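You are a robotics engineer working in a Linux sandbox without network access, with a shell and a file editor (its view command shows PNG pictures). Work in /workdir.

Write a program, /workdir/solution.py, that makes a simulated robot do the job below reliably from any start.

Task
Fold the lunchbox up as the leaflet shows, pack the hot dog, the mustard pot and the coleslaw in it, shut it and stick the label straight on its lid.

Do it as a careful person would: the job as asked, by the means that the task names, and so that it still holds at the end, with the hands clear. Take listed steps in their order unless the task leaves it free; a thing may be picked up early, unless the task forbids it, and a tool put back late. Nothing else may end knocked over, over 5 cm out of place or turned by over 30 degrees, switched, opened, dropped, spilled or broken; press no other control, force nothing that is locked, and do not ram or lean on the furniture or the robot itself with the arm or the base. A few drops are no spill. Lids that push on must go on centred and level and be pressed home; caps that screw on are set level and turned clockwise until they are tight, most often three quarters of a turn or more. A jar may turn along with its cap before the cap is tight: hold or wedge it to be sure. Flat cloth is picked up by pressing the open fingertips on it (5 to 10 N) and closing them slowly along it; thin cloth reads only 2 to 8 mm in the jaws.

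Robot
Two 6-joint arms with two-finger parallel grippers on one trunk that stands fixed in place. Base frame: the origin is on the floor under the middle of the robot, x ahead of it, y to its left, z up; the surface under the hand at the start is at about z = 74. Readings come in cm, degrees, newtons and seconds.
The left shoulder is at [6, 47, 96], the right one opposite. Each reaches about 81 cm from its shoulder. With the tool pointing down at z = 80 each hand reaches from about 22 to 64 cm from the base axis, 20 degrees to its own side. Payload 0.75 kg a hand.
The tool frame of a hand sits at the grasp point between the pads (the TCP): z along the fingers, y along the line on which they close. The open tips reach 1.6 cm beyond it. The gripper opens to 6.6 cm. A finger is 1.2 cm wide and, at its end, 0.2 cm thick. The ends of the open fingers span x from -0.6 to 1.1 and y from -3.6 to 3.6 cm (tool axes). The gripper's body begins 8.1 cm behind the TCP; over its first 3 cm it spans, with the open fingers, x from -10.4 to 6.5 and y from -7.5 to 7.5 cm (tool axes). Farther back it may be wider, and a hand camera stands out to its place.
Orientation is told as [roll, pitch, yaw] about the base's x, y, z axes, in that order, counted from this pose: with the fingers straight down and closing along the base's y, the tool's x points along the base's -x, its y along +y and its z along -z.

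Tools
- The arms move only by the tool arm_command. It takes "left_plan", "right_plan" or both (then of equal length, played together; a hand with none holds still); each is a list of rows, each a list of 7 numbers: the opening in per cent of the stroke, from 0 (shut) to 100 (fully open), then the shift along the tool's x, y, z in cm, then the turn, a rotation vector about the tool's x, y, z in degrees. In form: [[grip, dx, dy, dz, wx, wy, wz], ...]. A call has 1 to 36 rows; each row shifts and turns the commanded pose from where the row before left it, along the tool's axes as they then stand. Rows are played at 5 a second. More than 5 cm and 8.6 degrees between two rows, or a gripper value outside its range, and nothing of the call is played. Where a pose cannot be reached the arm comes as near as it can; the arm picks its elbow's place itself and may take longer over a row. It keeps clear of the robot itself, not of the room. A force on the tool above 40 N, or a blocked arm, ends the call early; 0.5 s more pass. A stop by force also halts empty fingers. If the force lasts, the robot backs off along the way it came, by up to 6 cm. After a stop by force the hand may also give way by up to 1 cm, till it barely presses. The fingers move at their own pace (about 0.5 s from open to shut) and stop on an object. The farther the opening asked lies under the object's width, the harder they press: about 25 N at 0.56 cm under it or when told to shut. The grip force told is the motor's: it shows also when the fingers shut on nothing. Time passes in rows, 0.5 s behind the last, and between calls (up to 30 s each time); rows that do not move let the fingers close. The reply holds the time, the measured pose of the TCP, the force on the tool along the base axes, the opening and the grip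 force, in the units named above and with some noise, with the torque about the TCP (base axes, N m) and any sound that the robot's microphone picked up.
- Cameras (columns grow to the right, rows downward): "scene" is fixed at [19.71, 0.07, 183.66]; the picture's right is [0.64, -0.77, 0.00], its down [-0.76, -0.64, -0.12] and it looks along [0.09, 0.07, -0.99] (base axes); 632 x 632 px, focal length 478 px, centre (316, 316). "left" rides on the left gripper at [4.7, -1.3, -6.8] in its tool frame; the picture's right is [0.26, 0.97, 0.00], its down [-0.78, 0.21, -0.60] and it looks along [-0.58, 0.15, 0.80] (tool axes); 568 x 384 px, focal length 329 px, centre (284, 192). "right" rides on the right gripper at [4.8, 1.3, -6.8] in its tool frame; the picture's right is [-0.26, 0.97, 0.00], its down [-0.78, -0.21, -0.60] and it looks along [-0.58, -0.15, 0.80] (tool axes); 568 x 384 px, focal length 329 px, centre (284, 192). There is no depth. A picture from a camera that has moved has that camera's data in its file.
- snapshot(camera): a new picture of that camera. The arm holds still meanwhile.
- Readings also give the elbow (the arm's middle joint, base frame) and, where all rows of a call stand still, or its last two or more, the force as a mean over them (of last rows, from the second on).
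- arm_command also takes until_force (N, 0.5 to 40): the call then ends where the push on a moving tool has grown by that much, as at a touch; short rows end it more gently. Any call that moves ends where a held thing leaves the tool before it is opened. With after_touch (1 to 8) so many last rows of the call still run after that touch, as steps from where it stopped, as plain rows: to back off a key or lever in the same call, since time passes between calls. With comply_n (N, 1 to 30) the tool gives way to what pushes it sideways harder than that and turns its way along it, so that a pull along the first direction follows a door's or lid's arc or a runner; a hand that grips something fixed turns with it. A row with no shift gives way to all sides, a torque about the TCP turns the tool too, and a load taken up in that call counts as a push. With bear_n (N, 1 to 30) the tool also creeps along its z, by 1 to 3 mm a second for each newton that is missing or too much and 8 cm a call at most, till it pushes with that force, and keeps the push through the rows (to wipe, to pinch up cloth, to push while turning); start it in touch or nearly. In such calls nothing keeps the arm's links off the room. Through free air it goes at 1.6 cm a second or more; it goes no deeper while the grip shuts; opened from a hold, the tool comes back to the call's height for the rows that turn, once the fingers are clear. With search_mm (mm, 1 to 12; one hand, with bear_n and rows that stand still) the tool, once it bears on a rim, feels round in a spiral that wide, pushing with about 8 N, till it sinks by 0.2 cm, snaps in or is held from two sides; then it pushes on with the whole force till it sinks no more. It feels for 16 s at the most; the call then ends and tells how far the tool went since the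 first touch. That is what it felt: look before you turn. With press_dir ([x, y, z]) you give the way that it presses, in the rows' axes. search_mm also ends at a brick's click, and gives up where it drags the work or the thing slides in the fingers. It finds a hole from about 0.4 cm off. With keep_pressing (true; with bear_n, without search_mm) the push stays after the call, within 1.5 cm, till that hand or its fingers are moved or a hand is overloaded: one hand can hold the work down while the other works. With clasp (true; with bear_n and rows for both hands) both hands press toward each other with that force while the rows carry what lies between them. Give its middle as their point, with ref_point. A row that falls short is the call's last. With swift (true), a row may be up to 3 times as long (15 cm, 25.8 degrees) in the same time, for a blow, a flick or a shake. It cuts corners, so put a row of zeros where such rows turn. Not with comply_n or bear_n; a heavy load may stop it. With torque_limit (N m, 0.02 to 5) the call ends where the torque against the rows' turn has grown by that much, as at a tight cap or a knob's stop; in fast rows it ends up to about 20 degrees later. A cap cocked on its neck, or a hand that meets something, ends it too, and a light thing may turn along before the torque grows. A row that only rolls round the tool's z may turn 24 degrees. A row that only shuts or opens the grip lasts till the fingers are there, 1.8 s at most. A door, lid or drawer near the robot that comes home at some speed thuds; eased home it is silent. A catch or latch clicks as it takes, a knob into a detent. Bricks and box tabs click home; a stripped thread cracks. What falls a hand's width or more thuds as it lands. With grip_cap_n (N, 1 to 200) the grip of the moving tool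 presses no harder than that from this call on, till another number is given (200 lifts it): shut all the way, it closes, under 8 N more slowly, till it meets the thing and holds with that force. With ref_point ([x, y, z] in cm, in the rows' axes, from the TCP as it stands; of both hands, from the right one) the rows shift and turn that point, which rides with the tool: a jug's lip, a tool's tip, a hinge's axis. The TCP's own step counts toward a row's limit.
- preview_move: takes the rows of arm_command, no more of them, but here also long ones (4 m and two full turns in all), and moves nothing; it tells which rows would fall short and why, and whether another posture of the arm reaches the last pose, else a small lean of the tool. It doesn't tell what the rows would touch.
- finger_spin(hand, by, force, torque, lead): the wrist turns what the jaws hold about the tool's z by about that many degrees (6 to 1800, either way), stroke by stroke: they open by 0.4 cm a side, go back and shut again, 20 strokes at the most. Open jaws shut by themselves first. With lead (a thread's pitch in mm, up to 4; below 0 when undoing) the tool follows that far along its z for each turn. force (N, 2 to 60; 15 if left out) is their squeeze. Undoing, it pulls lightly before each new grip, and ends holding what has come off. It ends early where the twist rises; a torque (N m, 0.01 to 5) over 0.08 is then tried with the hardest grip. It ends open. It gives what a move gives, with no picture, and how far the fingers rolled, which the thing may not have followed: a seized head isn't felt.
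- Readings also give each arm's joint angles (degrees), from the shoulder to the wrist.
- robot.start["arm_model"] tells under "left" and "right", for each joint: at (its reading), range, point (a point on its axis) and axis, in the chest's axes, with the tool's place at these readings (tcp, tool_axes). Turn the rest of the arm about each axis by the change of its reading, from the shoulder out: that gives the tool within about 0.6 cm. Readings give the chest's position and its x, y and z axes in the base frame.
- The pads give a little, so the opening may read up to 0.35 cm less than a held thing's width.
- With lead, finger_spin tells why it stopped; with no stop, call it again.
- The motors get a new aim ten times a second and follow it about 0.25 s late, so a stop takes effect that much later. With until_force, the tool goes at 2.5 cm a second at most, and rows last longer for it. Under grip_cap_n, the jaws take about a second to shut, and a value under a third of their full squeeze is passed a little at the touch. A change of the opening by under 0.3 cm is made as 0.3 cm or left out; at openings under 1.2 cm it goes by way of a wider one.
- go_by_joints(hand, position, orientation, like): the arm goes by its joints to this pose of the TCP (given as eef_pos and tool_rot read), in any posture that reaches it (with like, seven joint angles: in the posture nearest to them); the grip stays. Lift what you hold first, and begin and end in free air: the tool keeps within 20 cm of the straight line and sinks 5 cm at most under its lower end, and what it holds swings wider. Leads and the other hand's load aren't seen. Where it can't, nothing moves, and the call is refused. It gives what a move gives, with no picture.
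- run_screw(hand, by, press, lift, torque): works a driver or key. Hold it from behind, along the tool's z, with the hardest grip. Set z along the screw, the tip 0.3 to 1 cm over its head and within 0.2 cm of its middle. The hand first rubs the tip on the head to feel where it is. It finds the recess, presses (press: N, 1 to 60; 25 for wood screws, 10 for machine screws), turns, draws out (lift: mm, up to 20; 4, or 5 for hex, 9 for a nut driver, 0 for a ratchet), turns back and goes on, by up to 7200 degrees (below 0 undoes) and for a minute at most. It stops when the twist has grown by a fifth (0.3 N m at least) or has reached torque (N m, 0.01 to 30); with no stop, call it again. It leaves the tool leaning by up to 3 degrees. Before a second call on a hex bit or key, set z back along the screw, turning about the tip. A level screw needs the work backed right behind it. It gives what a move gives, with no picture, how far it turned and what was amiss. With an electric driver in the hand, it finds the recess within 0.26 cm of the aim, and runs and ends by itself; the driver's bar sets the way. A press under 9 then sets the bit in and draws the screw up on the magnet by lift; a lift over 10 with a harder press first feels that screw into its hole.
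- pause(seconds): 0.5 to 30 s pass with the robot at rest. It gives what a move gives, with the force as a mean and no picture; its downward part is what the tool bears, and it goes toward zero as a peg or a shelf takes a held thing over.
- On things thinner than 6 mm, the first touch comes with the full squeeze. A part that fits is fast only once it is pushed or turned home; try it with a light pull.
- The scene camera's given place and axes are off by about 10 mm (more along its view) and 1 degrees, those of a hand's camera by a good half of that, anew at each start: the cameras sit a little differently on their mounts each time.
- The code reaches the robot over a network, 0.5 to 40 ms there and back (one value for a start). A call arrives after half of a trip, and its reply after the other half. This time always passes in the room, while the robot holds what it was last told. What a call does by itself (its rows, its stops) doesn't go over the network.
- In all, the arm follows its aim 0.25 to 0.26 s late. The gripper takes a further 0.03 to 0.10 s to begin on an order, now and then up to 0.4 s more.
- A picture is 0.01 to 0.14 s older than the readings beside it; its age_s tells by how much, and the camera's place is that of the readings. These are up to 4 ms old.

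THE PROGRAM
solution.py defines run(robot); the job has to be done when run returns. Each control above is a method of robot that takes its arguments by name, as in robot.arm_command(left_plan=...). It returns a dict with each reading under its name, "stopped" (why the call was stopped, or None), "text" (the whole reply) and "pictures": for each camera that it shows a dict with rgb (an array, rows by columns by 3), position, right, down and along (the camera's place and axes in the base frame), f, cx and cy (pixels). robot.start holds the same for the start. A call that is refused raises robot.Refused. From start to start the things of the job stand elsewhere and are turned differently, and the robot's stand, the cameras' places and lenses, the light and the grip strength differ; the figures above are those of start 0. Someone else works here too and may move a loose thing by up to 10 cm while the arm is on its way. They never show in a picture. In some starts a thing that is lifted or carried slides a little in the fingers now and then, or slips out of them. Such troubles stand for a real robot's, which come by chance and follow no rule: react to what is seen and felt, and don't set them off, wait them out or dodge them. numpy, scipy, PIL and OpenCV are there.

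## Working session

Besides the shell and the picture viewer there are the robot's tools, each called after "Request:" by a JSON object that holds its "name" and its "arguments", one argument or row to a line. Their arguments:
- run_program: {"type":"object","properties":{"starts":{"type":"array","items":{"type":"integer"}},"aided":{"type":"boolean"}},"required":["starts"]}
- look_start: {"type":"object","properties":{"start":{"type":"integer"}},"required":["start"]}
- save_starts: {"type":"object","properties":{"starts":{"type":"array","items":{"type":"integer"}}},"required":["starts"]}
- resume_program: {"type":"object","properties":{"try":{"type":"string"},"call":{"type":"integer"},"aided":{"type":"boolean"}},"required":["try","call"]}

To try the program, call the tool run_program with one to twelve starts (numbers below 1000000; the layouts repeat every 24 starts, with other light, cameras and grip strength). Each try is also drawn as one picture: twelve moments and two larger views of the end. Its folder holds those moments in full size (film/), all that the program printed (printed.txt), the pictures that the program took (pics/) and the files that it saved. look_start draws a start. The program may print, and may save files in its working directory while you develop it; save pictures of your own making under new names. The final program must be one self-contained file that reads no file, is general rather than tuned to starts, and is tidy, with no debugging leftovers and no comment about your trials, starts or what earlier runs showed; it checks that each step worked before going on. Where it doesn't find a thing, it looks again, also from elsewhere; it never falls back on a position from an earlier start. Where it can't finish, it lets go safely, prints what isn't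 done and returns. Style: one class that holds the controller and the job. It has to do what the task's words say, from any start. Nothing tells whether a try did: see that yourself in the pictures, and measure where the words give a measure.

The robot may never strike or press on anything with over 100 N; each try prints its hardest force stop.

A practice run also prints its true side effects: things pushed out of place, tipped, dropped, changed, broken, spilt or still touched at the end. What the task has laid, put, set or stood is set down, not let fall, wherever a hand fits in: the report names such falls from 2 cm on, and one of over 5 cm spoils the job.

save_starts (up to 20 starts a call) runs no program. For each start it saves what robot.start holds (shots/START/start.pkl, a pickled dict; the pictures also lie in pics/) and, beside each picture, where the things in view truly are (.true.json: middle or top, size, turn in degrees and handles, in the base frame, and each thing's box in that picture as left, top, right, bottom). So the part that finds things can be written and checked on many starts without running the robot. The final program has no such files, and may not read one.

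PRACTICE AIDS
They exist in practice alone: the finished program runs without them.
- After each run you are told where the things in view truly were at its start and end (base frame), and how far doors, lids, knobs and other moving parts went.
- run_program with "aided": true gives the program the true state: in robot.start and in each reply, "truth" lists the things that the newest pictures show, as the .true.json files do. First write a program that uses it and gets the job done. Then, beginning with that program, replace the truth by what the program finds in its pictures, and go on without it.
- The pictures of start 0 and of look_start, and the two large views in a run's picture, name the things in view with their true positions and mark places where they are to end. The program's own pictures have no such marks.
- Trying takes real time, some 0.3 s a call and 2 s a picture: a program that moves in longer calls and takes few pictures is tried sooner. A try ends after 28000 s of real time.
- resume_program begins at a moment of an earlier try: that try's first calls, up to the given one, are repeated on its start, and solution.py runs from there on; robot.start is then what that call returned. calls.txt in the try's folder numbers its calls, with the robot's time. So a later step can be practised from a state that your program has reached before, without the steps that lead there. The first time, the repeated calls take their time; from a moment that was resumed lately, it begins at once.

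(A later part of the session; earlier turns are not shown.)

```bash
cd /workdir; cat src/p0.py src/p1.py
```

```text
"""Fold the lunchbox, pack it, shut it and label it.

Units are cm, degrees and newtons. The box frame lies on the table under the middle of the box's floor,
with x toward the lid's hinge and y to the left. A place is (x, y, yaw) in the base frame.
"""
import heapq
import itertools
import re
from collections import Counter, namedtuple
from functools import partial
from types import SimpleNamespace

import cv2
import numpy as np
from scipy.ndimage import minimum_filter1d
from scipy.optimize import least_squares
from scipy.spatial import ConvexHull, cKDTree
from scipy.spatial.transform import Rotation

# p is the middle between the ends of the fingers; push is a force that the hand is to exert there.
Pose = namedtuple('Pose', 'p R gap push')
Block = namedtuple('Block', 'centre R size radius')
Panel = namedtuple('Panel', 'parent pivot axis outline')

HANDS = ('left', 'right')
SIDE = {'left': 1, 'right': -1}
OTHER = {'left': 'right', 'right': 'left'}
TABLE = 74.0
UP = np.array([0.0, 0.0, 1.0])
ZERO = np.zeros(3)

SHOULDER = {hand: np.array([6.0, 47.0 * SIDE[hand], 96.0]) for hand in HANDS}
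UPPER_ARM, FOREARM, HAND_LENGTH, CRANK = 30.59, 30.0, 19.97, 11.24
JOINT_RANGE = np.array([[-172, 172], [-101, 67], [25, 175], [-172, 172], [-102, 123], [-172, 172]])
JOINT_SIGN = {'left': np.array([-1, 1, 1, -1, 1, -1]), 'right': np.ones(6)}
JOINT_GIVE = np.array([.3, .25, .18, .5, .6, 1.0])  # degrees per N m
STROKE = 6.6
TIP = np.array([0.4, 0.0, 1.6])
CAMERA = {hand: np.array([4.75, -1.27 * SIDE[hand], -6.81]) for hand in HANDS}
GAZE = {hand: np.array([-.448, .11 * SIDE[hand], .887]) for hand in HANDS}  # between the fingertips

FOOD = {'hot dog': (16.6, 5.4, 3.6), 'coleslaw': (5.6, 5.6, 3.4), 'mustard pot': (4.4, 4.4, 2.7)}
# x and y at which each is set down in the box, and the hand's azimuth and tilt there
PACKING = {'hot dog': (-.2, 0, 90, -15), 'coleslaw': (-2.25, 3.6, 0, 14), 'mustard pot': (-2, -4, 0, 14)}
WALL, LID, LABEL_HEIGHT, LABEL_Y = 6.45, 12.5, 7.5, -2.0

# Places to which the box is brought so that both arms reach what they have to.
BLANK_PLACE = np.array([30.2, 6.6, 0])
WALL_PLACE = np.array([41.0, 7, 0])
PACKING_PLACE = np.array([38.0, 12, 0])
LID_PLACE = np.array([38.0, 6, 0])

FURNITURE = {
    'table': Block(np.array([40, 0, TABLE - 10]), np.eye(3), np.array([200, 300, 20]), 0),
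    'stand': Block(np.array([-1, 0, 82.3]), np.eye(3), np.array([38.6, 132, 2.4]), 0),
    'leaflet': Block(np.array([83, 0, 90]), np.eye(3), np.array([36, 300, 40]), 0),
}


def sin(angle):
    return np.sin(np.radians(angle))


def cos(angle):
    return np.cos(np.radians(angle))


def rot_x(angle):
    c, s = cos(angle), sin(angle)
    return np.array([[1, 0, 0], [0, c, -s], [0, s, c]])


def rot_y(angle):
    c, s = cos(angle), sin(angle)
    return np.array([[c, 0, s], [0, 1, 0], [-s, 0, c]])


def rot_z(angle):
    c, s = cos(angle), sin(angle)
    return np.array([[c, -s, 0], [s, c, 0], [0, 0, 1]])


def rot_vector(vector):
    return Rotation.from_rotvec(vector, degrees=True).as_matrix()


def turn_between(first, second):
    return Rotation.from_matrix(first.T @ second).as_rotvec(degrees=True)


def norm(vector):
    return np.linalg.norm(vector, axis=-1)


def aim(azimuth, tilt, roll=0):
    """Tool axes for fingers that point toward the azimuth, tilted from straight down."""
    return rot_z(azimuth) @ rot_y(180 - tilt) @ rot_z(roll)


def to_world(place, points):
    return np.asarray(points) @ rot_z(place[2]).T + [place[0], place[1], TABLE]


def to_local(place, points):
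    return (np.asarray(points) - [place[0], place[1], TABLE]) @ rot_z(place[2])


def pose_at(point, R, gap=0.0, finger=0, push=ZERO):
    """The pose that has one fingertip (finger = 1 or -1), or the middle of both (0), at the point."""
    return Pose(np.asarray(point) - finger * R[:, 1] * (gap / 2 + .1), R, gap, push)


def shifted(pose, shift=ZERO, gap=None, push=ZERO):
    return Pose(pose.p + shift, pose.R, pose.gap if gap is None else gap, push)


def raised(pose, height, gap=None):
    return shifted(pose, height * UP, gap)


def pressed(pose, force):
    return shifted(pose, push=-force * UP)


def blend(a, b, share):
    return Pose(a.p + (b.p - a.p) * share, a.R @ rot_vector(turn_between(a.R, b.R) * share),
                a.gap + (b.gap - a.gap) * share, a.push + (b.push - a.push) * share)


def arm_chain(hand, joints):
    """The TCP, the tool axes, and a point on and the direction of each joint's axis."""
    waist = rot_z(joints[0])
    elbow = SHOULDER[hand] + waist @ rot_y(joints[1] + CRANK)[:, 2] * UPPER_ARM
    forearm = waist @ rot_y(joints[1] + joints[2]) @ rot_z(joints[3])
    wrist = elbow + forearm[:, 2] * FOREARM
    R = forearm @ rot_y(joints[4]) @ rot_z(joints[5])
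    points = np.array([SHOULDER[hand], SHOULDER[hand], elbow, wrist, wrist, wrist])
    axes = np.array([UP, waist[:, 1], waist[:, 1], forearm[:, 2], forearm[:, 1], R[:, 2]])
    return wrist + R[:, 2] * HAND_LENGTH, R, points, axes


def forward(hand, joints):
    return arm_chain(hand, joints)[:2]


def inverse(hand, tcp, R):
    wrist = tcp - R[:, 2] * HAND_LENGTH - SHOULDER[hand]
    reach = norm(wrist)
    if not 5 < reach < UPPER_ARM + FOREARM:
        raise ValueError(f'the {hand} arm cannot reach that far')
    waist = np.degrees(np.arctan2(wrist[1], wrist[0]))
    shoulder = np.degrees(np.arctan2(norm(wrist[:2]), wrist[2]) - np.arccos(
        (UPPER_ARM ** 2 + reach ** 2 - FOREARM ** 2) / (2 * UPPER_ARM * reach))) - CRANK
    elbow = 180 + CRANK - np.degrees(np.arccos(
        (UPPER_ARM ** 2 + FOREARM ** 2 - reach ** 2) / (2 * UPPER_ARM * FOREARM)))
    rest = (rot_z(waist) @ rot_y(shoulder + elbow)).T @ R
    return np.r_[waist, shoulder, elbow, np.degrees([np.arctan2(rest[1, 2], rest[0, 2]),
                                                     np.arccos(np.clip(rest[2, 2], -1, 1)),
                                                     np.arctan2(rest[2, 1], -rest[2, 0])])]


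def arm_statics(hand, joints):
    """The TCP's lever about each joint, and the torque of the arm's weight on it (N m)."""
    tcp, R, points, axes = arm_chain(hand, joints)
    shoulder, elbow, wrist = points[1:4]
    torque = np.zeros(6)
    for last, mass, centre in ((2, .8, .3 * shoulder + .7 * elbow), (3, .75, .4 * elbow + .6 * wrist),
                               (6, .9, wrist + 7 * R[:, 2] - 1.2 * R[:, 0])):
        torque[:last] -= mass * .0981 * np.cross(axes, centre - points)[:last, 2]
    return np.cross(axes, tcp - points), torque


def lattice(*axes):
    return np.stack(np.meshgrid(*axes, indexing='ij'), -1).reshape(-1, len(axes)).astype(float)


def wire_frame(corners):
    """Points along the edges of a convex body."""
    edges = {pair for face in ConvexHull(corners).simplices for pair in itertools.combinations(sorted(face), 2)}
    points = [np.linspace(corners[a], corners[b], 2 + int(norm(corners[a] - corners[b]) / 1.8)) for a, b in edges]
    return np.unique(np.vstack(points).round(2), axis=0)


def hand_shape(hand):
    """Points on the gripper, seen from the fingertips, how they move with the opening, and its parts."""
    finger = np.vstack([lattice((-.1, .9), (0, .2), (1.6,)), lattice((-1.9, 2.4), (.3, 2.7), (-4.3,)),
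                        lattice((-2.8, 2.6), (0, 4.1), (-7.6,))])
    parts = [(finger, 1), (finger * [1, -1, 1], -1),
             (lattice((-3.2, 2.6), (-7.5, 7.5), (-8.3, -11.5)), 0),
             (lattice((-3, 3), (-3.5, 3.5), (-11.5, -22)), 0),
             (lattice((-2.1, 2.1), (-2.1, 2.1), (-1.5, 1.3)) @ rot_y(25).T + [-8, 0, -11], 0),
             (lattice((-6.5, -3), (-1.3, 1.3), (-11.5, -13.5)), 0),
             (lattice((4.2, 6.5), (-1.1, 1.1), (-6.5, -9.5)) - [0, 1.4 * SIDE[hand], 0], 0)]
    wires = [(wire_frame(corners) - TIP, side) for corners, side in parts]
    return (np.vstack([wire for wire, _ in wires]),
            np.vstack([np.tile([0, side / 2, 0], (len(wire), 1)) for wire, side in wires]),
            np.cumsum([len(wire) for wire, _ in wires[:-1]]))


HAND_SHAPE = {hand: hand_shape(hand) for hand in HANDS}


def hand_points(hand, pose):
    points, opening, _ = HAND_SHAPE[hand]
    return (points + opening * pose.gap) @ pose.R.T + pose.p


def block_at(place, size, foot=0.0, radius=0.0):
    return Block(to_world(place, [0, 0, foot + size[2] / 2]), rot_z(place[2]), np.array(size), radius)


def block_distance(block, points):
    """The least signed distance of the points from a block with rounded upright edges."""
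    over = abs((points - block.centre) @ block.R) - block.size / 2
    if block.radius:
        flat = over[:, :2] + block.radius
        over = np.c_[norm(np.maximum(flat, 0)) + np.minimum(flat.max(1), 0) - block.radius, over[:, 2]]
    return (norm(np.maximum(over, 0)) + np.minimum(over.max(1), 0)).min()


def block_rim(block):
    rim = lattice(np.linspace(-1, 1, 9), np.linspace(-1, 1, 5), (0,))
    rim = rim[abs(rim).max(1) == 1]
    if block.radius:
        rim /= norm(rim)[:, None]
    return rim * block.size / 2 @ block.R.T + block.centre


def food_block(name, place):
    return block_at(place, FOOD[name], radius=0 if name == 'hot dog' else FOOD[name][0] / 2)


def blank_panels():
    """The panels of the flat blank, parents first. Each folds up about its axis through its pivot."""
    def across(*half):
        return [*half, *((x, -y) for x, y in half[::-1])]

    panels = {
        'floor': Panel(None, (0, 0), (0, 0), across((6.4, 10.32), (-6.4, 10.32))),
        'front': Panel('floor', (-6.4, 0), (0, 1), across((-6.4, 10), (-12.7, 10))),
        'back': Panel('floor', (6.4, 0), (0, -1), across((12.7, 10), (6.4, 10))),
        'lid': Panel('back', (12.7, 0), (0, -1), across((25.2, 9.2), (12.7, 9.2))),
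        'flap': Panel('lid', (25.2, 0), (0, -1), across((30.9, 6.5), (30.25, 8.05), (28.7, 8.7), (25.2, 8.7))),
    }
    for hand, side in SIDE.items():
        for name, parent, outline in (
                ('front ear', 'front', [(-6.7, 10), (-6.9, 15.9), (-11, 15.9), (-12.3, 13.4), (-12.5, 10)]),
                ('back ear', 'back', [(12.5, 10), (12.3, 13.4), (11, 15.9), (6.9, 15.9), (6.7, 10)]),
                ('outer', 'floor', [(6.5, 10.32), (6.5, 16.62), (-6.5, 16.62), (-6.5, 10.32)]),
                ('top', f'{hand} outer', [(6.2, 16.62), (6.2, 17.32), (-6.2, 17.32), (-6.2, 16.62)]),
                ('inner', f'{hand} top', [(6.15, 17.32), (5.85, 23.4), (-5.85, 23.4), (-6.15, 17.32)]),
                ('wing', 'lid', [(24.5, 9.2), (22.7, 14.55), (18.6, 14.55), (16.27, 13.35), (13.96, 11.34),
                                 (13, 9.2)])):
            outline = [(x, side * y) for x, y in outline][::side]
            panels[f'{hand} {name}'] = Panel(parent, (0, outline[0][1]), (side, 0), outline)
    return panels


PANELS = blank_panels()


def panel_marks(name):
    """Sample points on a panel's face and edges, and the half planes that bound it."""
    def on_hinge(panel, *ends):
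        return panel.parent and all(abs((end - panel.pivot) @ panel.axis[::-1]) < .01 for end in ends)

    corners = np.array(PANELS[name].outline, float)
    sides = np.roll(corners, -1, 0) - corners
    normals = sides[:, ::-1] * [1, -1] / norm(sides)[:, None]
    bounds = (normals * corners).sum(1)
    low, size = corners.min(0), np.ptp(corners, axis=0)
    counts = np.ceil(size / 1.6)
    face = low + (lattice(*map(np.arange, counts)) + .5) * size / counts
    face = face[(face @ normals.T < bounds).all(1)]
    rim = []
    for start, side in zip(corners, sides):
        if not any(on_hinge(child, start, start + side) for child in PANELS.values() if child.parent == name):
            count = int(np.ceil(norm(side)))
            crease = bool(on_hinge(PANELS[name], start, start + side))
            rim += [[*(start + side * (k + .5) / count), 0, *(side / count), 0, crease] for k in range(count)]
    rim = np.reshape(rim, (-1, 7))
    return SimpleNamespace(face=np.c_[face, np.zeros(len(face))], area=np.prod(size / counts),
                           rim=rim[:, :3], along=rim[:, 3:6], crease=rim[:, 6] > 0,
                           normals=normals, bounds=bounds, middle=np.r_[low + size / 2, 0], size=np.r_[size, .3])


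MARKS = {name: panel_marks(name) for name in PANELS}


def panel_frames(angles):
    """Each panel's rotation and shift from the flat blank into the box frame."""
    frames = {}
    for name, panel in PANELS.items():
        angle = angles.get(name, 0.0)
        if panel.parent:
            R, shift = frames[panel.parent]
            pivot = np.r_[panel.pivot, 0]
            fold = rot_x(panel.axis[0] * angle) if panel.axis[0] else rot_y(panel.axis[1] * angle)
        else:
            R, shift, pivot, fold = np.eye(3), .15 * UP, np.array([-6.4, 0, 0]), rot_y(-angle)
        frames[name] = R @ fold, shift + R @ (pivot - fold @ pivot)
    return frames


def blank_outline():
    """Points and outward normals along those edges of the flat blank that border on the table."""
    lines = [[(30.9, 0), (30.9, 6.5), (30.6, 7.63), (29.82, 8.42), (28.7, 8.7), (25.3, 8.7)],
             [(24.5, 9.3), (22.7, 14.55), (18.6, 14.55), (17.4, 14.0), (16.27, 13.35), (15.07, 12.39),
              (13.96, 11.34), (13.4, 10.35)],
             [(12.5, 10.4), (12.3, 13.4), (11.0, 15.9), (6.9, 15.9)],
             [(6.15, 17.3), (5.85, 23.4), (4.6, 23.4)], [(2.2, 23.4), (-2.2, 23.4)],
             [(-4.6, 23.4), (-5.85, 23.4), (-6.15, 17.3)],
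             [(-6.9, 15.9), (-11, 15.9), (-12.3, 13.4), (-12.5, 10.2)], [(-12.7, 9.9), (-12.7, 1.3)]]
    rows = []
    for line in map(np.array, lines):
        for start, side in zip(line, np.diff(line, axis=0)):
            count = max(1, int(norm(side) / .5))
            normal = side[::-1] * [1, -1] / norm(side)
            rows += [[*(start + side * (k + .5) / count), 0, *normal, 0] for k in range(count)]
    rows = np.vstack([rows, np.array(rows) * [1, -1, 1, 1, -1, 1]])
    return rows[:, :3], rows[:, 3:]


OUTLINE, OUTWARD = blank_outline()


def ramp(values, low, high):
    return np.clip((values - low) / (high - low), 0, 1)


def blur(image, sigma):
    return cv2.GaussianBlur(image, (0, 0), sigma)


def grow(image, pixels):
    return cv2.dilate(image, np.ones((2 * round(pixels) + 1,) * 2, np.uint8))


def project(camera, points):
    local = (points - camera.position) @ camera.R
    return local[..., :2] / np.maximum(local[..., 2:], .01) * camera.focal + camera.centre


def sample(image, pixels):
    pixels = np.clip(pixels, -9, 9999).astype(np.float32)
    return cv2.remap(image, pixels[..., 0], pixels[..., 1], cv2.INTER_LINEAR)


class LunchboxPacker:
    """The controller of the two arms, the eyes, and the job."""

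    def __init__(self, robot):
        self.robot = robot
        self.reading = robot.start
        self.offset = {hand: np.zeros(6) for hand in HANDS}
        self.mount = {hand: np.zeros(7) for hand in HANDS}
        self.scene_camera = None
        self.command = {hand: self.joints(hand) for hand in HANDS}
        self.wanted = {hand: self.joints(hand) for hand in HANDS}
        self.lead = {hand: np.zeros(6) for hand in HANDS}
        self.bias = {hand: np.zeros(6) for hand in HANDS}
        self.goal = {hand: self.measured(hand) for hand in HANDS}
        self.clicks = 0
        self.box = None
        self.angles = dict.fromkeys(PANELS, 0.0)
        self.unsure = {}
        self.hold = None
        self.carried = None
        self.food = {}
        self.label = None
        self.done = set()
        self.tries = Counter()

    # ---- Arm control

    def call(self, name, **arguments):
        try:
            reply = getattr(self.robot, name)(**arguments)
        except self.robot.Refused as refusal:
            raise RuntimeError(f'{name} was refused: {refusal}') from refusal
        if 'left_eef_pos' in reply:
            self.reading = reply
        self.clicks += sum(line.count('click') for line in reply['text'].splitlines() if 'heard' in line)
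        return reply

    def joints(self, hand):
        """The joint readings, sharpened by the finer reading of the TCP."""
        joints = np.delete(self.reading[f'{hand}_joint angles'], 2) * JOINT_SIGN[hand]
        miss = self.reading[f'{hand}_eef_pos'] - forward(hand, joints)[0]
        joints[:3] += np.degrees(np.linalg.lstsq(arm_statics(hand, joints)[0][:3].T, miss, rcond=.05)[0])
        return joints

    def pose_of(self, hand, joints, gap):
        tcp, R = forward(hand, joints + self.offset[hand])
        return pose_at(tcp + R @ TIP, R, gap)

    def measured(self, hand):
        return self.pose_of(hand, self.joints(hand), self.reading[f'{hand}_finger_gap'])

    def solve(self, hand, pose):
        """The joint readings at which the hand has the pose, leaning it off a stretched wrist."""
        joints = inverse(hand, pose.p - pose.R @ TIP, pose.R)
        if joints[4] < 10 + self.offset[hand][4]:
            joints[4] = 10 + self.offset[hand][4]
            R = forward(hand, joints)[1]
            joints = inverse(hand, pose.p - R @ TIP, R)
        joints -= self.offset[hand]
        if (joints < JOINT_RANGE[:, 0]).any() or (joints > JOINT_RANGE[:, 1]).any():
            raise ValueError(f'the {hand} arm would be at the end of a joint')
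        return joints

    def drive(self, hand, pose):
        """The joint command that makes up for friction and sag and gives the pose's push."""
        joints = self.solve(hand, pose)
        levers, weight = arm_statics(hand, joints)
        friction = np.array([.17, .55 + .08 * abs(weight[1]), .45 + .035 * abs(weight[2]), .2, .3, .2])
        sag = weight * [0, .14, .12, .15, .3, 0] + [0, .22, 0, 0, -.1, 0]
        self.lead[hand] = np.clip(self.lead[hand] + 12 * (joints - self.wanted[hand]), -1, 1)
        self.wanted[hand] = joints
        return joints + self.lead[hand] * friction - sag + self.bias[hand] + JOINT_GIVE * (levers @ pose.push) / 100

    def anchor(self, hand, pose):
        """Command the pose outright, so that the relative rows that follow have a known origin."""
        joints = self.drive(hand, pose)
        tcp, R = forward(hand, joints)
        self.call('go_by_joints', hand=hand, position=tcp.tolist(),
                  orientation=Rotation.from_matrix(R * [-1, 1, -1]).as_euler('xyz', degrees=True).tolist(),
                  like=np.insert(joints * JOINT_SIGN[hand], 2, 0).tolist())
        self.command[hand] = joints
        self.goal[hand] = pose._replace(gap=self.goal[hand].gap)

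    def row(self, hand, pose):
        joints = self.drive(hand, pose)
        origin, axes = forward(hand, self.command[hand])
        tcp, R = forward(hand, joints)
        while norm(tcp - origin) > 4.9 or norm(turn_between(axes, R)) > 8.5:
            joints = .1 * self.command[hand] + .9 * joints
            tcp, R = forward(hand, joints)
        self.command[hand], self.goal[hand] = joints, pose
        return np.r_[np.clip(pose.gap / STROKE * 100, 0, 100), (tcp - origin) @ axes, turn_between(axes, R)].tolist()

    def play(self, tracks, **options):
        """Play a list of poses for each hand, one pose a row."""
        length = max(map(len, tracks.values()))
        tracks = {hand: track + track[-1:] * (length - len(track)) for hand, track in tracks.items()}
        first = restarts = 0
        while first < length:
            plans = {f'{hand}_plan': [self.row(hand, pose) for pose in track[first:first + 36]]
                     for hand, track in tracks.items()}
            reply = self.call('arm_command', **plans, **options)
            trouble = reply['stopped'] or ('out of reach' if 'out of reach' in reply['text'] else '')
            stop_row = re.search(r'row (\d+)', trouble)
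            if not trouble:
                first += 36
            elif 'left the tool' in trouble and restarts < 3:
                # Card that gives way between the fingers is reported like a lost grip.
                restarts += 1
                first = min(length, first + (int(stop_row.group(1)) if stop_row else 36)) - 1
                for hand in HANDS:
                    self.anchor(hand, tracks[hand][first] if hand in tracks else self.goal[hand])
            else:
                for hand in HANDS:
                    self.command[hand] = self.wanted[hand] = self.joints(hand)
                    self.goal[hand] = self.measured(hand)._replace(gap=self.goal[hand].gap)
                raise RuntimeError(trouble)

    def move(self, ways, speed=12.0, dwell=0, **options):
        """Move the hands together in straight lines through their lists of poses."""
        tracks = {hand: [] for hand in ways}
        start = {hand: self.goal[hand] for hand in ways}
        for leg in range(max(map(len, ways.values()))):
            end = {hand: way[min(leg, len(way) - 1)] for hand, way in ways.items()}
            rows = int(np.ceil(max(max(norm(end[hand].p - start[hand].p) / (.2 * speed),
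                                       norm(turn_between(start[hand].R, end[hand].R)) / 4.8,
                                       norm(end[hand].push - start[hand].push) / 5, .1) for hand in ways)))
            for hand in ways:
                tracks[hand] += [blend(start[hand], end[hand], (k + 1) / rows) for k in range(rows)]
            start = end
        for hand, track in tracks.items():
            for pose in track:
                self.solve(hand, pose)
        self.play({hand: track + track[-1:] * dwell for hand, track in tracks.items()}, **options)

    def go(self, hand, *way, **options):
        self.move({hand: way}, **options)

    def grip(self, hand, gap, **options):
        self.go(hand, self.goal[hand]._replace(gap=gap), dwell=3, **options)
        return self.measured(hand).gap

    def trim(self, hand):
        """Aim beyond the goal by as much as a load keeps the soft joints short of it."""
        self.bias[hand] = np.clip(self.bias[hand] + .8 * (self.wanted[hand] - self.joints(hand)), -2.5, 2.5)

    # ---- Getting about

    def surroundings(self, *without):
        """Everything that stands around the box, as blocks."""
        blocks = {**FURNITURE, **{name: food_block(name, place) for name, place in self.food.items()}}
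        if self.label is not None:
            middle = to_world(self.label, [2.66, 0, 0])
            blocks['feeder'] = block_at((*middle[:2], self.label[2]), (11.8, 12, LABEL_HEIGHT))
            blocks['label'] = block_at(self.label, (11.4, 7.6, .1), LABEL_HEIGHT)
        return [block for name, block in blocks.items() if name not in without]

    def card_blocks(self, place=None):
        place = self.box if place is None else place
        return [Block(to_world(place, R @ MARKS[name].middle + shift), rot_z(place[2]) @ R, MARKS[name].size, 0)
                for name, (R, shift) in panel_frames(self.angles).items()]

    def room(self, hand, pose, blocks):
        """How far (up to 4 cm) the hand would be from the blocks; far below zero if out of reach."""
        try:
            self.solve(hand, pose)
        except ValueError:
            return -99.0
        return self.clearance(hand_points(hand, pose), blocks)

    @staticmethod
    def clearance(points, blocks):
        low, high = points.min(0), points.max(0)
        return min([4.0] + [block_distance(block, points) for block in blocks if (
            abs(2 * block.centre - low - high) < abs(block.R) @ block.size + high - low + 8).all()])

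    def sweep(self, hand, start, end):
        """The rows of a move that is straight in the joints."""
        first, last = self.solve(hand, start), self.solve(hand, end)
        rough = [forward(hand, joints) for joints in np.linspace(first, last, 7)]
        rows = 1 + int(6 * max(max(norm(b[0] - a[0]) / 3.2, norm(turn_between(a[1], b[1])) / 6)
                               for a, b in zip(rough, rough[1:])))
        return [self.pose_of(hand, first + (last - first) * share, start.gap + (end.gap - start.gap) * share)
                for share in np.linspace(0, 1, rows + 1)[1:-1]] + [end]

    def route(self, hand, end, other):
        """Rows to the pose that keep clear of all that is known and of the other hand's pose."""
        start = shifted(self.goal[hand])
        blocks = self.surroundings() + self.card_blocks()
        neighbour = cKDTree(hand_points(OTHER[hand], other))

        def clear(pose):
            points = hand_points(hand, pose)
            return min(self.clearance(points, blocks), neighbour.query(points, distance_upper_bound=6)[0].min() - 1.5)

        def cost(track):
            shortfall = max(min(2, *(room - .2 + .15 * norm(pose.p - at.p) for at, room in ends)) - clear(pose)
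                            for pose in track)
            return len(track) + 200 * max(0, shortfall)

        ends = [(pose, clear(pose)) for pose in (start, end)]
        outward = np.array([0, SIDE[hand], .4])
        nodes = [start, end, self.parked(hand)]
        for pose in (start, end):
            detours = (4 * UP, 9 * UP, 16 * UP, -6 * pose.R[:, 2], 7 * outward, 15 * outward,
                       [-5, 0, 7], [-5, 10 * SIDE[hand], 12], (TABLE + 32 - pose.p[2]) * UP)
            nodes += [node for node in map(partial(shifted, pose), detours) if self.room(hand, node, blocks) > 1]
        queue, ticket, reached = [(0, 0, 0, 0, None, [])], itertools.count(1), set()
        while True:
            _, _, spent, node, origin, rows = heapq.heappop(queue)
            if node in reached:
                continue
            ahead = norm(nodes[node].p - end.p) / 3.2
            if origin is not None:
                leg = self.sweep(hand, nodes[origin], nodes[node])
                spent += 2 + cost(leg + [blend(a, b, .5) for a, b in zip([nodes[origin]] + leg, leg)]) / 2
                heapq.heappush(queue, (spent + ahead, next(ticket), spent, node, None, rows + leg))
            elif node == 1:
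                return rows
            else:
                reached.add(node)
                for k, pose in enumerate(nodes):
                    least = sum(max(norm(a.p - b.p) / 3.2, norm(turn_between(a.R, b.R)) / 6)
                                for a, b in ((nodes[node], pose), (pose, end)))
                    heapq.heappush(queue, (spent + 1.3 * least + 5 * (k != 1), next(ticket), spent, k, node, rows))

    def travel(self, ends):
        """Bring the hands to their poses through free air, together where they stay well apart."""
        tracks, poses = {}, dict(self.goal)
        for hand, end in ends.items():
            tracks[hand] = self.route(hand, end, poses[OTHER[hand]])
            poses[hand] = end
        if len(tracks) == 2:
            for k in range(max(map(len, tracks.values()))):
                left, right = (hand_points(hand, tracks[hand][min(k, len(tracks[hand]) - 1)]) for hand in HANDS)
                if cKDTree(left).query(right, distance_upper_bound=5)[0].min() < 4:
                    for hand, track in tracks.items():
                        self.play({hand: track})
                    return
        if tracks:
            self.play(tracks)

    @staticmethod
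    def parked(hand):
        return pose_at([30, 44 * SIDE[hand], 98], aim(-25 * SIDE[hand], 10), STROKE)
```

```bash
cd /workdir; cat src/p2.py src/p3.py
```

```text
    # ---- Pictures

    def look(self, name):
        """Take a picture, with its camera placed, the hands masked and the colours balanced on the table."""
        picture = self.call('snapshot', camera=name)['pictures'][name]
        axes = Rotation.from_matrix(np.stack([picture[key] for key in ('right', 'down', 'along')], 1)).as_matrix()
        view = SimpleNamespace(name=name, rgb=np.asarray(picture['rgb']), camera=SimpleNamespace(
            position=np.array(picture['position'], float), R=axes, focal=picture['f'],
            centre=np.array([picture['cx'], picture['cy']]) - .5))
        if name in HANDS:
            view.joints, view.told = self.joints(name), view.camera
            view.camera = self.hand_camera(view, self.offset[name], self.mount[name])
        elif self.scene_camera:
            view.camera = self.scene_camera
        view.open = np.ones(view.rgb.shape[:2], np.float32)
        for hand in HANDS:
            for part in np.split(hand_points(hand, self.measured(hand)), HAND_SHAPE[hand][2])[:2 if hand == name else None]:
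                part = part[(part - view.camera.position) @ view.camera.R[:, 2] > 1]
                if len(part) > 2:
                    cv2.fillConvexPoly(view.open, cv2.convexHull(project(view.camera, part).astype(np.int32)), 0)
        self.develop(view)
        return view

    @staticmethod
    def hand_camera(view, offset, mount):
        """Where a hand's camera truly was, given the errors of the joints and of its mount."""
        told_tcp, told_axes = forward(view.name, view.joints)
        tcp, axes = forward(view.name, view.joints + offset)
        return SimpleNamespace(position=tcp + axes @ ((view.told.position - told_tcp) @ told_axes + mount[:3]),
                               R=axes @ rot_vector(mount[3:6]) @ told_axes.T @ view.told.R,
                               focal=view.told.focal * (1 + mount[6] / 100), centre=view.told.centre)

    @staticmethod
    def develop(view):
        """Add balanced colours, and a map that is 1 on card, -1 on the table and 0 on anything dark."""
        camera, colours = view.camera, blur(view.rgb.astype(np.float32), .7)
        pixels = np.dstack(np.meshgrid(np.arange(colours.shape[1]), np.arange(colours.shape[0])))
        rays = np.dstack([(pixels - camera.centre) / camera.focal, np.ones(colours.shape[:2])]) @ camera.R.T
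        ground = camera.position + rays * (TABLE - camera.position[2]) / np.minimum(rays[..., 2:], -1e-3)
        view.bench = (ground[..., 0] > 8) & (ground[..., 0] < 64) & (abs(ground[..., 1] - 3) < 50)
        table = colours[view.bench][::7] if view.bench.mean() > .03 else colours.reshape(-1, 3)[::7]
        white = np.median(table[table.sum(1) >= .93 * np.percentile(table.sum(1), 97)], axis=0)
        view.colours = colours / np.maximum(white, 60).astype(np.float32)
        view.light = view.colours.mean(2) + .015
        view.warm = (view.colours[..., 0] - view.colours[..., 2]) / (3 * view.light)
        card = ramp(view.warm - .05 * ramp(view.light, .5, .3), .05, .08)
        view.card = (card - (1 - card) * ramp(view.light, .45, .6)) * view.open

    def viewpoint(self, hand, target, R, height):
        """The open hand with these axes, at this height, looking at the target as nearly as it can."""
        gaze, camera = R @ GAZE[hand], R @ (CAMERA[hand] - TIP)
        point = target - gaze * (target[2] - TABLE - height - camera[2]) / gaze[2] - camera
        point[0] = np.clip(point[0], 24, 54)
        for share in np.linspace(0, 1, 21):
            pose = pose_at(point + ([34, 24 * SIDE[hand], point[2]] - point) * share, R, STROKE)
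            if self.room(hand, pose, []) > 0 and self.solve(hand, pose)[2] > 40:
                break
        return pose

    def lookout(self, hand, target, azimuth, tilt, height):
        """The handiest pose from which the camera looks at the target in the given direction."""
        blocks = self.surroundings() + self.card_blocks()
        straighten = Rotation.align_vectors([UP, [0, 1, 0]], [GAZE[hand], [0, 1, 0]], [100, 1])[0].as_matrix()

        def merit(pose):
            room = self.room(hand, pose, blocks)
            if room < -50:
                return -1e6
            miss = norm(np.cross(target - pose.p, pose.R @ GAZE[hand]))
            effort = abs(self.solve(hand, pose) - self.wanted[hand]).max() + .3 * abs(self.solve(hand, pose)[5])
            return 100 * min(room, 3) - 15 * miss - effort

        return max((self.viewpoint(hand, target, aim(azimuth, tilt, spin) @ straighten, height + extra)
                    for spin in (0, -45, 45, -90, 90, -135, 135) for extra in (0, 7)),
                   key=lambda pose: merit(pose) - 6 * pose.p[2])

    @staticmethod
    def rate(view, layers, probes, places):
        """For each place of a thing, the weighted sum of the picture's layers at the thing's probes."""
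        points, layer, weights = probes
        camera, height, width = view.camera, *layers.shape[1:]
        scores = np.zeros(len(places))
        for yaw in np.unique(places[:, 2]):
            chosen = places[:, 2] == yaw
            origins = (np.c_[places[chosen, :2], np.full(chosen.sum(), TABLE)] - camera.position) @ camera.R
            x, y, z = (origins.T[:, :, None].astype(np.float32)
                       + (points @ rot_z(yaw).T @ camera.R).T[:, None].astype(np.float32))
            zoom = np.float32(camera.focal) / np.maximum(z, .01)
            columns = np.rint(x * zoom + np.float32(camera.centre[0])).astype(np.int32)
            rows = np.rint(y * zoom + np.float32(camera.centre[1])).astype(np.int32)
            inside = (columns >= 0) & (columns < width) & (rows >= 0) & (rows < height)
            scores[chosen] = (layers.take(((layer * height + rows) * width + columns) * inside) * inside) @ weights
        return scores

    def best_place(self, clues, place, reach, step, turn=0, turn_step=1):
        """Search a grid of places. A clue is a view with its layers and probes."""
        shifts, turns = (size * np.arange(-round(span / size), round(span / size) + 1)
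                         for span, size in ((reach, step), (turn, turn_step)))
        places = lattice(shifts, shifts, turns) + place
        scores = sum(self.rate(*clue, places) for clue in clues) - 1e-6 * norm(places - place)
        return places[scores.argmax()], scores.max()

    @staticmethod
    def scale(view, point):
        """Pixels per cm at the point."""
        return view.camera.focal / max(norm(point - view.camera.position), 15)

    # ---- Calibration on the flat blank

    def spot_blank(self, view, guess, reach, turn):
        """The place of the flat blank as it appears in one picture, and how much of it shows (cm2)."""
        points = np.vstack([marks.face for marks in MARKS.values()] + [(OUTLINE + 1.2 * OUTWARD)[::3]])
        weights = np.concatenate([np.full(len(marks.face), marks.area) for marks in MARKS.values()])
        weights = np.r_[weights, np.full(len(points) - len(weights), -3.0)]
        layers = blur(view.card * view.bench, .5 * self.scale(view, to_world(guess, ZERO)))[None]
        place, _ = self.best_place([(view, layers, (points[::2], 0, weights[::2]))], guess, reach, 2, turn, 6)
        return self.best_place([(view, layers, (points, 0, weights))], place, 2, .5, 6, 1.5)

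    @staticmethod
    def outline_seen(place, camera):
        """The blank's outline as a camera sees it: the lower edge on the near side, else the upper."""
        points, outward = to_world(place, OUTLINE), OUTWARD @ rot_z(place[2]).T
        points[:, 2] += .3 * (((camera.position - points) * outward).sum(1) < 0)
        return points, outward

    def outline_matches(self, view, camera, place, reach):
        """Find the step from card to table within some pixels of each point of the outline."""
        points, outward = self.outline_seen(place, camera)
        pixels = project(camera, points)
        normals = (project(camera, points + .1 * np.cross(UP, outward)) - pixels)[:, ::-1] * [1, -1]
        side = np.sign((normals * (project(camera, points + .1 * outward) - pixels)).sum(1))
        normals *= (side / (norm(normals) + 1e-9))[:, None]
        steps = np.arange(-reach - 5, reach + 5.1, .5)
        warm, light = (sample(image, pixels[:, None] + normals[:, None] * steps[:, None])
                       for image in (view.warm, view.light))
        drop = (warm[:, :-8] - warm[:, 8:])[:, 6:-6]
        clean = ((minimum_filter1d(light, 21, axis=1)[:, 10:-10] > .24) & (light[:, :-20] > .38)
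                 & (light[:, 20:] > .85 * light[:, :-20]))
        score = (drop + (warm[:, :-4] - warm[:, 4:])[:, 8:-8]) * clean
        index, peak = np.arange(len(points)), np.clip(score.argmax(1), 1, score.shape[1] - 2)
        good = (drop[index, peak] > .045) & clean[index, peak - 1] & clean[index, peak + 1]
        before, top, after = (score[index, peak + k] for k in (-1, 0, 1))
        found = steps[10 + peak] + .5 * np.clip(.5 * (before - after) / np.minimum(before - 2 * top + after, -1e-6),
                                                -1, 1)
        return index[good], (pixels + normals * found[:, None])[good], normals[good]

    def trace_blank(self, view, reach):
        """Match the outline in a view. The view keeps the matches and the camera that fits them."""
        def camera(change):
            turn = rot_vector(change[3:])
            return SimpleNamespace(position=middle + turn @ (view.camera.position - middle) + change[:3],
                                   R=turn @ view.camera.R, focal=view.camera.focal, centre=view.camera.centre)

        def misfit(change):
            return np.r_[((project(camera(change), points) - pixels) * normals).sum(1), .18 * noise * change]

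        view.place, _ = self.spot_blank(view, self.box, reach, 6)
        middle, change = to_world(view.place, ZERO), np.zeros(6)
        scale = self.scale(view, middle)
        for span, noise in ((round(1.8 * scale), .4 * scale), (round(scale), .2 * scale), (5, 1), (3, .5)):
            index, pixels, normals = self.outline_matches(view, camera(change), view.place, span)
            if len(index) < 30:
                return False
            points = self.outline_seen(view.place, view.camera)[0][index]
            fit = least_squares(misfit, change, loss='cauchy', f_scale=noise)
            change = fit.x
        good = abs(fit.fun[:-6]) < 1
        view.matches, view.fitted = (index[good], pixels[good], normals[good]), camera(change)
        return good.sum() >= 50 and good.mean() > .65

    def fit_arms(self, views):
        """Find the errors of joints and camera mounts, and the blank's place, that agree with all views."""
        spread = np.tile([.7, .5, .6, 2.5, 1.5, 2.5, .5, .5, .5, .5, .5, .3, .4], 2)
        outlines = [to_local(self.box, self.outline_seen(self.box, view.camera)[0][view.matches[0]]) for view in views]

        def misfit(values):
            parts = [values[:26] / spread]
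            for view, outline in zip(views, outlines):
                own = values[13 * HANDS.index(view.name):]
                pixels = project(self.hand_camera(view, own[:6], own[6:13]), to_world(self.box + values[26:], outline))
                parts.append(.4 * ((pixels - view.matches[1]) * view.matches[2]).sum(1))
            return np.concatenate(parts)

        fit = least_squares(misfit, np.zeros(29))
        if np.std(fit.fun[26:]) > 1:
            raise RuntimeError('the pictures of the blank do not agree')
        self.box = self.box + fit.x[26:]
        for hand, own in zip(HANDS, fit.x[:26].reshape(2, 13)):
            self.offset[hand], self.mount[hand] = own[:6], own[6:]

    def calibrate(self):
        """Use the flat blank as a target to learn where the hands and the cameras truly are."""
        for hand in HANDS:
            self.anchor(hand, self.parked(hand))
        self.box, shown = self.spot_blank(self.look('scene'), np.array([32.0, 8, 0]), 30, 60)
        if shown < 500:
            for hand in HANDS:
                self.travel({hand: self.lookout(hand, np.array([38, 8, TABLE]), -70 * SIDE[hand], 30, 28)})
                self.box, shown = max((self.box, shown), self.spot_blank(self.look(hand), np.array([32.0, 8, 0]), 30, 60),
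                                      key=lambda found: found[1])
        views = []
        for hand in ('right', 'left'):
            side = SIDE[hand]
            for azimuth, tilt, roll, height in ((60, 5, 0, 24), (50, 30, -85, 17), (100, 15, -25, 13),
                                                (75, -8, 20, 13), (100, 30, 95, 17), (45, 15, 60, 22)):
                self.travel({hand: self.viewpoint(hand, self.spot(9, 3 * side), aim(-side * azimuth, tilt, -side * roll),
                                                  height)})
                view = self.look(hand)
                if self.trace_blank(view, 8):
                    views.append(view)
            self.travel({hand: self.parked(hand)})
            if sum(view.name == hand for view in views) < 4:
                raise RuntimeError(f'the {hand} camera did not find the blank')
        self.fit_arms(views)
        view = self.look('scene')
        if self.trace_blank(view, 8):
            view.fitted.position = to_world(self.box, to_local(view.place, view.fitted.position))
            view.fitted.R = rot_z(self.box[2] - view.place[2]) @ view.fitted.R
            self.scene_camera = view.fitted
        self.done.add('calibrated')

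    # ---- Seeing the box

    @staticmethod
    def edge_maps(view):
        """Edges on and around card in eight directions, and where the picture is not hidden by the robot."""
        known = 1 - grow(cv2.morphologyEx(1 - abs(view.card), cv2.MORPH_OPEN, np.ones((5, 5), np.uint8)), 3)
        near = known * grow(ramp(view.card, 0, 1), 3)
        slopes = [np.gradient(blur(image, .7)) for image in (np.log(view.light + .06), 2.5 * view.warm)]
        across = [np.sqrt(sum((dx * np.float32(cos(22.5 * k)) + dy * np.float32(sin(22.5 * k))) ** 2
                              for dy, dx in slopes)) for k in range(8)]
        strength = [np.maximum(across[(k + 4) % 8] - 1.5 * across[k] - .006, 0) for k in range(8)]
        return [edge / (edge + .03) * near for edge in strength], known

    def box_layers(self, view, width):
        """The edge maps, widened to so many cm and negative where there is no edge, and the card map."""
        if not hasattr(view, 'edges'):
            view.edges, view.known = self.edge_maps(view)
        scale = self.scale(view, self.spot(0, 0, 4))
        pixels = width * scale
        return np.array([blur(grow(edge, .5 * pixels), .7 * pixels) - .25 * view.known for edge in view.edges]
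                        + [blur(np.minimum(view.card, view.bench), max(pixels, .5 * scale))])

    @staticmethod
    def box_model(angles):
        """Points on the folded box with their weighted edge directions, then with their face normals."""
        frames = panel_frames(angles)
        rims, alongs, faces, normals = [], [], [], []
        for name, (R, shift) in frames.items():
            marks = MARKS[name]
            rims.append(marks.rim @ R.T + shift)
            alongs.append(marks.along @ R.T * np.where(marks.crease, .8 * ramp(abs(angles[name]), 5, 45), 1)[:, None])
            faces.append(marks.face @ R.T + shift)
            normals.append(np.tile(R[:, 2] * marks.area, (len(marks.face), 1)))
        return frames, np.vstack(rims + faces), np.vstack(alongs), np.vstack(normals)

    def box_probes(self, view, model):
        """Those points of the model that the camera can see, each with its layer and weight."""
        frames, points, alongs, normals = model
        eye = to_local(self.box, view.camera.position)
        seen = np.ones(len(points), bool)
        for name, (R, shift) in frames.items():
            local, lens = (points - shift) @ R, (eye - shift) @ R
            behind = np.flatnonzero((local[:, 2] * lens[2] < 0) & (abs(local[:, 2]) > .2))
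            hits = local[behind, :2] + (lens - local[behind])[:, :2] * local[behind, 2:] / (local[behind, 2:] - lens[2])
            seen[behind[(hits @ MARKS[name].normals.T < MARKS[name].bounds + .1).all(1)]] = False
        rays = (points - eye) / norm(points - eye)[:, None]
        rim = points[:len(alongs)]
        run = project(view.camera, to_world(self.box, rim + .1 * alongs)) - project(view.camera, to_world(self.box, rim))
        layer = np.r_[np.rint(np.arctan2(run[:, 1], run[:, 0]) * 8 / np.pi).astype(int) % 8, np.full(len(normals), 8)]
        weights = np.r_[norm(np.cross(alongs, rays[:len(rim)])), .25 * abs((normals * rays[len(rim):]).sum(1))]
        return points[seen], layer[seen], weights[seen] * (.5 if view.name == 'scene' else 1)

    def fit_box(self, views, hinges, reach=4, turn=20):
        """Fit the box's place, and the angles of the hinges within their ranges, to the views."""
        def clues(angles):
            model = self.box_model(angles)
            return [(view, stack, self.box_probes(view, model)) for view, stack in zip(views, layers)]

        def merit(angles):
            return (sum(self.rate(*clue, self.box[None])[0] for clue in clues(angles))
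                    - .01 * sum(abs(angles[name] - expected[name]) for name in hinges))

        expected = dict(self.angles)
        for width, angle_step, angle_reach in ((1.0, 8, 200), (.45, 4, 200), (.2, 2, 6)):
            layers = [self.box_layers(view, width) for view in views]
            self.box, _ = self.best_place(clues(self.angles), self.box, reach, width, turn, 4 * width)
            for name, (low, high) in hinges.items():
                changes = [change for change in angle_step * np.arange(-25, 26)
                           if abs(change) <= angle_reach and low <= self.angles[name] + change <= high]
                options = [self.angles] + [{**self.angles, name: self.angles[name] + change} for change in changes]
                for child, (low, high) in hinges.items():
                    if PANELS[child].parent == name and PANELS[child].axis == PANELS[name].axis:
                        options += [{**self.angles, name: self.angles[name] + change, child: self.angles[child] - change}
                                    for change in changes if low <= self.angles[child] - change <= high]
                self.angles = max(options, key=merit)
            reach, turn = 1.5 * width, 6 * width
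        final = clues(self.angles)
        self.box, _ = self.best_place(final, self.box, .24, .08, 1.2, .3)
        scores = np.zeros(2)
        for view, stack, (points, layer, weights) in final:
            weights = weights * (layer < 8)
            scores += (self.rate(view, stack, (points, layer, weights), self.box[None])[0],
                       self.rate(view, view.known[None], (points, 0, weights), self.box[None])[0])
        return scores[0] / (scores[1] + 10)

    def expect(self, name, angle, low, high):
        """Note where a hinge should come to rest, and in what range the next survey is to seek it."""
        self.angles[name], self.unsure[name] = angle, (low, high)

    def doubt(self, *names, by=25):
        for name in names:
            self.unsure.setdefault(name, (self.angles[name] - by, self.angles[name] + by))

    def survey(self, *hands, target=(3, 0, 5)):
        """Look at the box with these hands, or all that are free, and update its place and angles."""
        hands = hands or [hand for hand in HANDS if not self.holds(hand)]
        for azimuth, tilt, height, reach in ((60, 42, 19, 5), (80, 28, 27, 14)):
            self.travel({hand: self.lookout(hand, self.spot(*target), self.box[2] - azimuth * SIDE[hand], tilt, height)
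                         for hand in hands})
            views = [self.look(name) for name in (*hands, 'scene')]
            before = self.box, self.angles
            if self.fit_box(views, self.unsure, reach, 4 * reach) > .25:
                self.unsure = {}
                return views
            self.box, self.angles = before
        raise RuntimeError('the box does not look as it should')

    # ---- Seeing the food and the label

    @staticmethod
    def tint(view, name):
        """How well each pixel has the colour that marks a thing."""
        red, green, blue = np.moveaxis(view.colours, 2, 0) / (3 * view.light)
        if name == 'coleslaw':
            found = ramp(np.minimum(red, blue) - green, .01, .04) * ramp(view.light, .15, .25)
        elif name == 'mustard pot':
            found = ramp(2 * green - red - blue, .04, .08) * ramp(view.light, .4, .55)
        elif name == 'hot dog':
            found = ramp(red - np.maximum(green, blue), .18, .28) * ramp(view.light, .15, .25)
        else:
            found = ramp(view.light, .55, .75) * ramp(view.warm, .1, .06)
        return found * view.open

    def food_clue(self, view, name, foot, width):
        """The sausage or a pot's top against its surroundings."""
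        length, _, height = FOOD[name]
        if name == 'hot dog':
            points = lattice(np.arange(-9.5, 9.6, .5), np.arange(-1.6, 1.7, .4), (height - .7,))
            beyond = np.hypot(np.maximum(abs(points[:, 0]) - 7.2, 0), points[:, 1]) - 1.0
        else:
            points = lattice(*[np.arange(-3.6, 3.7, .4)] * 2, (height - .3,))
            beyond = norm(points[:, :2]) - (length / 2 - .3)
        points, inside = points[beyond < 1] + foot * UP, beyond[beyond < 1] < 0
        layers = blur(self.tint(view, name), width * self.scale(view, self.spot(0, 20)))[None]
        weights = np.where(inside, 1 / inside.sum(), -1 / (~inside).sum()) * (.4 if view.name == 'scene' else 1)
        return view, layers, (points, 0, weights)

    def find_food(self, views, name, guess, reach, turn=90, foot=0.0):
        """The place of a piece of food near the guess, or None."""
        turn = turn * (name == 'hot dog')
        place, _ = self.best_place([self.food_clue(view, name, foot, .5) for view in views], guess, reach, 1, turn, 9)
        clues = [self.food_clue(view, name, foot, .12) for view in views]
        for step in (.3, .08):
            place, _ = self.best_place(clues, place, 4 * step, step, min(turn, 25 * step), 6 * step)
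        shown = max(self.rate(*clue, place[None])[0] / clue[2][2].clip(0).sum() for clue in clues)
        return place if shown > .3 else None

    def seek_food(self, *names):
        """Find food anywhere on the table, looking from more places until all of it is seen."""
        views = []
        for target in ((40, 40), (34, 22), (52, 25), (36, 5)):
            self.travel({'left': self.lookout('left', np.array([*target, TABLE]), -20, 15, 27)})
            views += [self.look('left'), self.look('scene')]
            found = {name: self.find_food(views[-2:], name, np.array([*target, 0.0]), 24) for name in names}
            self.food.update({name: place for name, place in found.items() if place is not None})
            names = [name for name, place in found.items() if place is None]
            if not names:
                return
        raise RuntimeError(f'the {names[0]} is not to be seen')

    def label_clue(self, view, height, width):
        """The label's red head and white body against their surroundings."""
        spacing = max(.38, 1.5 * width)
        points = lattice(*(spacing * (np.arange(-count, count) + .5) for count in (int(7 / spacing), int(5 / spacing))),
                         (height,))
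        inside = (abs(points[:, :2]) < [5.7, 3.8]).all(1)
        head = inside & (points[:, 0] > 3.45)
        layers = np.array([blur(self.tint(view, name), width * self.scale(view, self.spot(0, -20, height)))
                           for name in ('hot dog', 'paper')])
        weights = np.r_[np.where(head, 2, -1), np.where(inside, 1 * ~head, -1)] / inside.sum()
        return view, layers, (np.r_[points, points], np.repeat([0, 1], len(points)), weights)

    def find_label(self, views, guess, reach, turn, height=LABEL_HEIGHT):
        """The place of the flat label near the guess, with its yaw toward the red head, or None."""
        place, _ = self.best_place([self.label_clue(view, height, .7) for view in views], guess, reach, 1, turn, 8)
        clues = [self.label_clue(view, height, .15) for view in views]
        for step in (.3, .08):
            place, _ = self.best_place(clues, place, 4 * step, step, 20 * step, 5 * step)
        return place if max(self.rate(*clue, place[None])[0] for clue in clues) > .5 else None

    def seek_label(self):
        for target in ((36, -30), (30, -20), (48, -30), (36, -44)):
            self.travel({'right': self.lookout('right', np.array([*target, TABLE]), 20, 15, 29)})
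            place = self.find_label([self.look('right')], np.array([*target, 0.0]), 22, 72)
            if place is not None:
                self.label = place
                return
        raise RuntimeError('the label is not to be seen')
```

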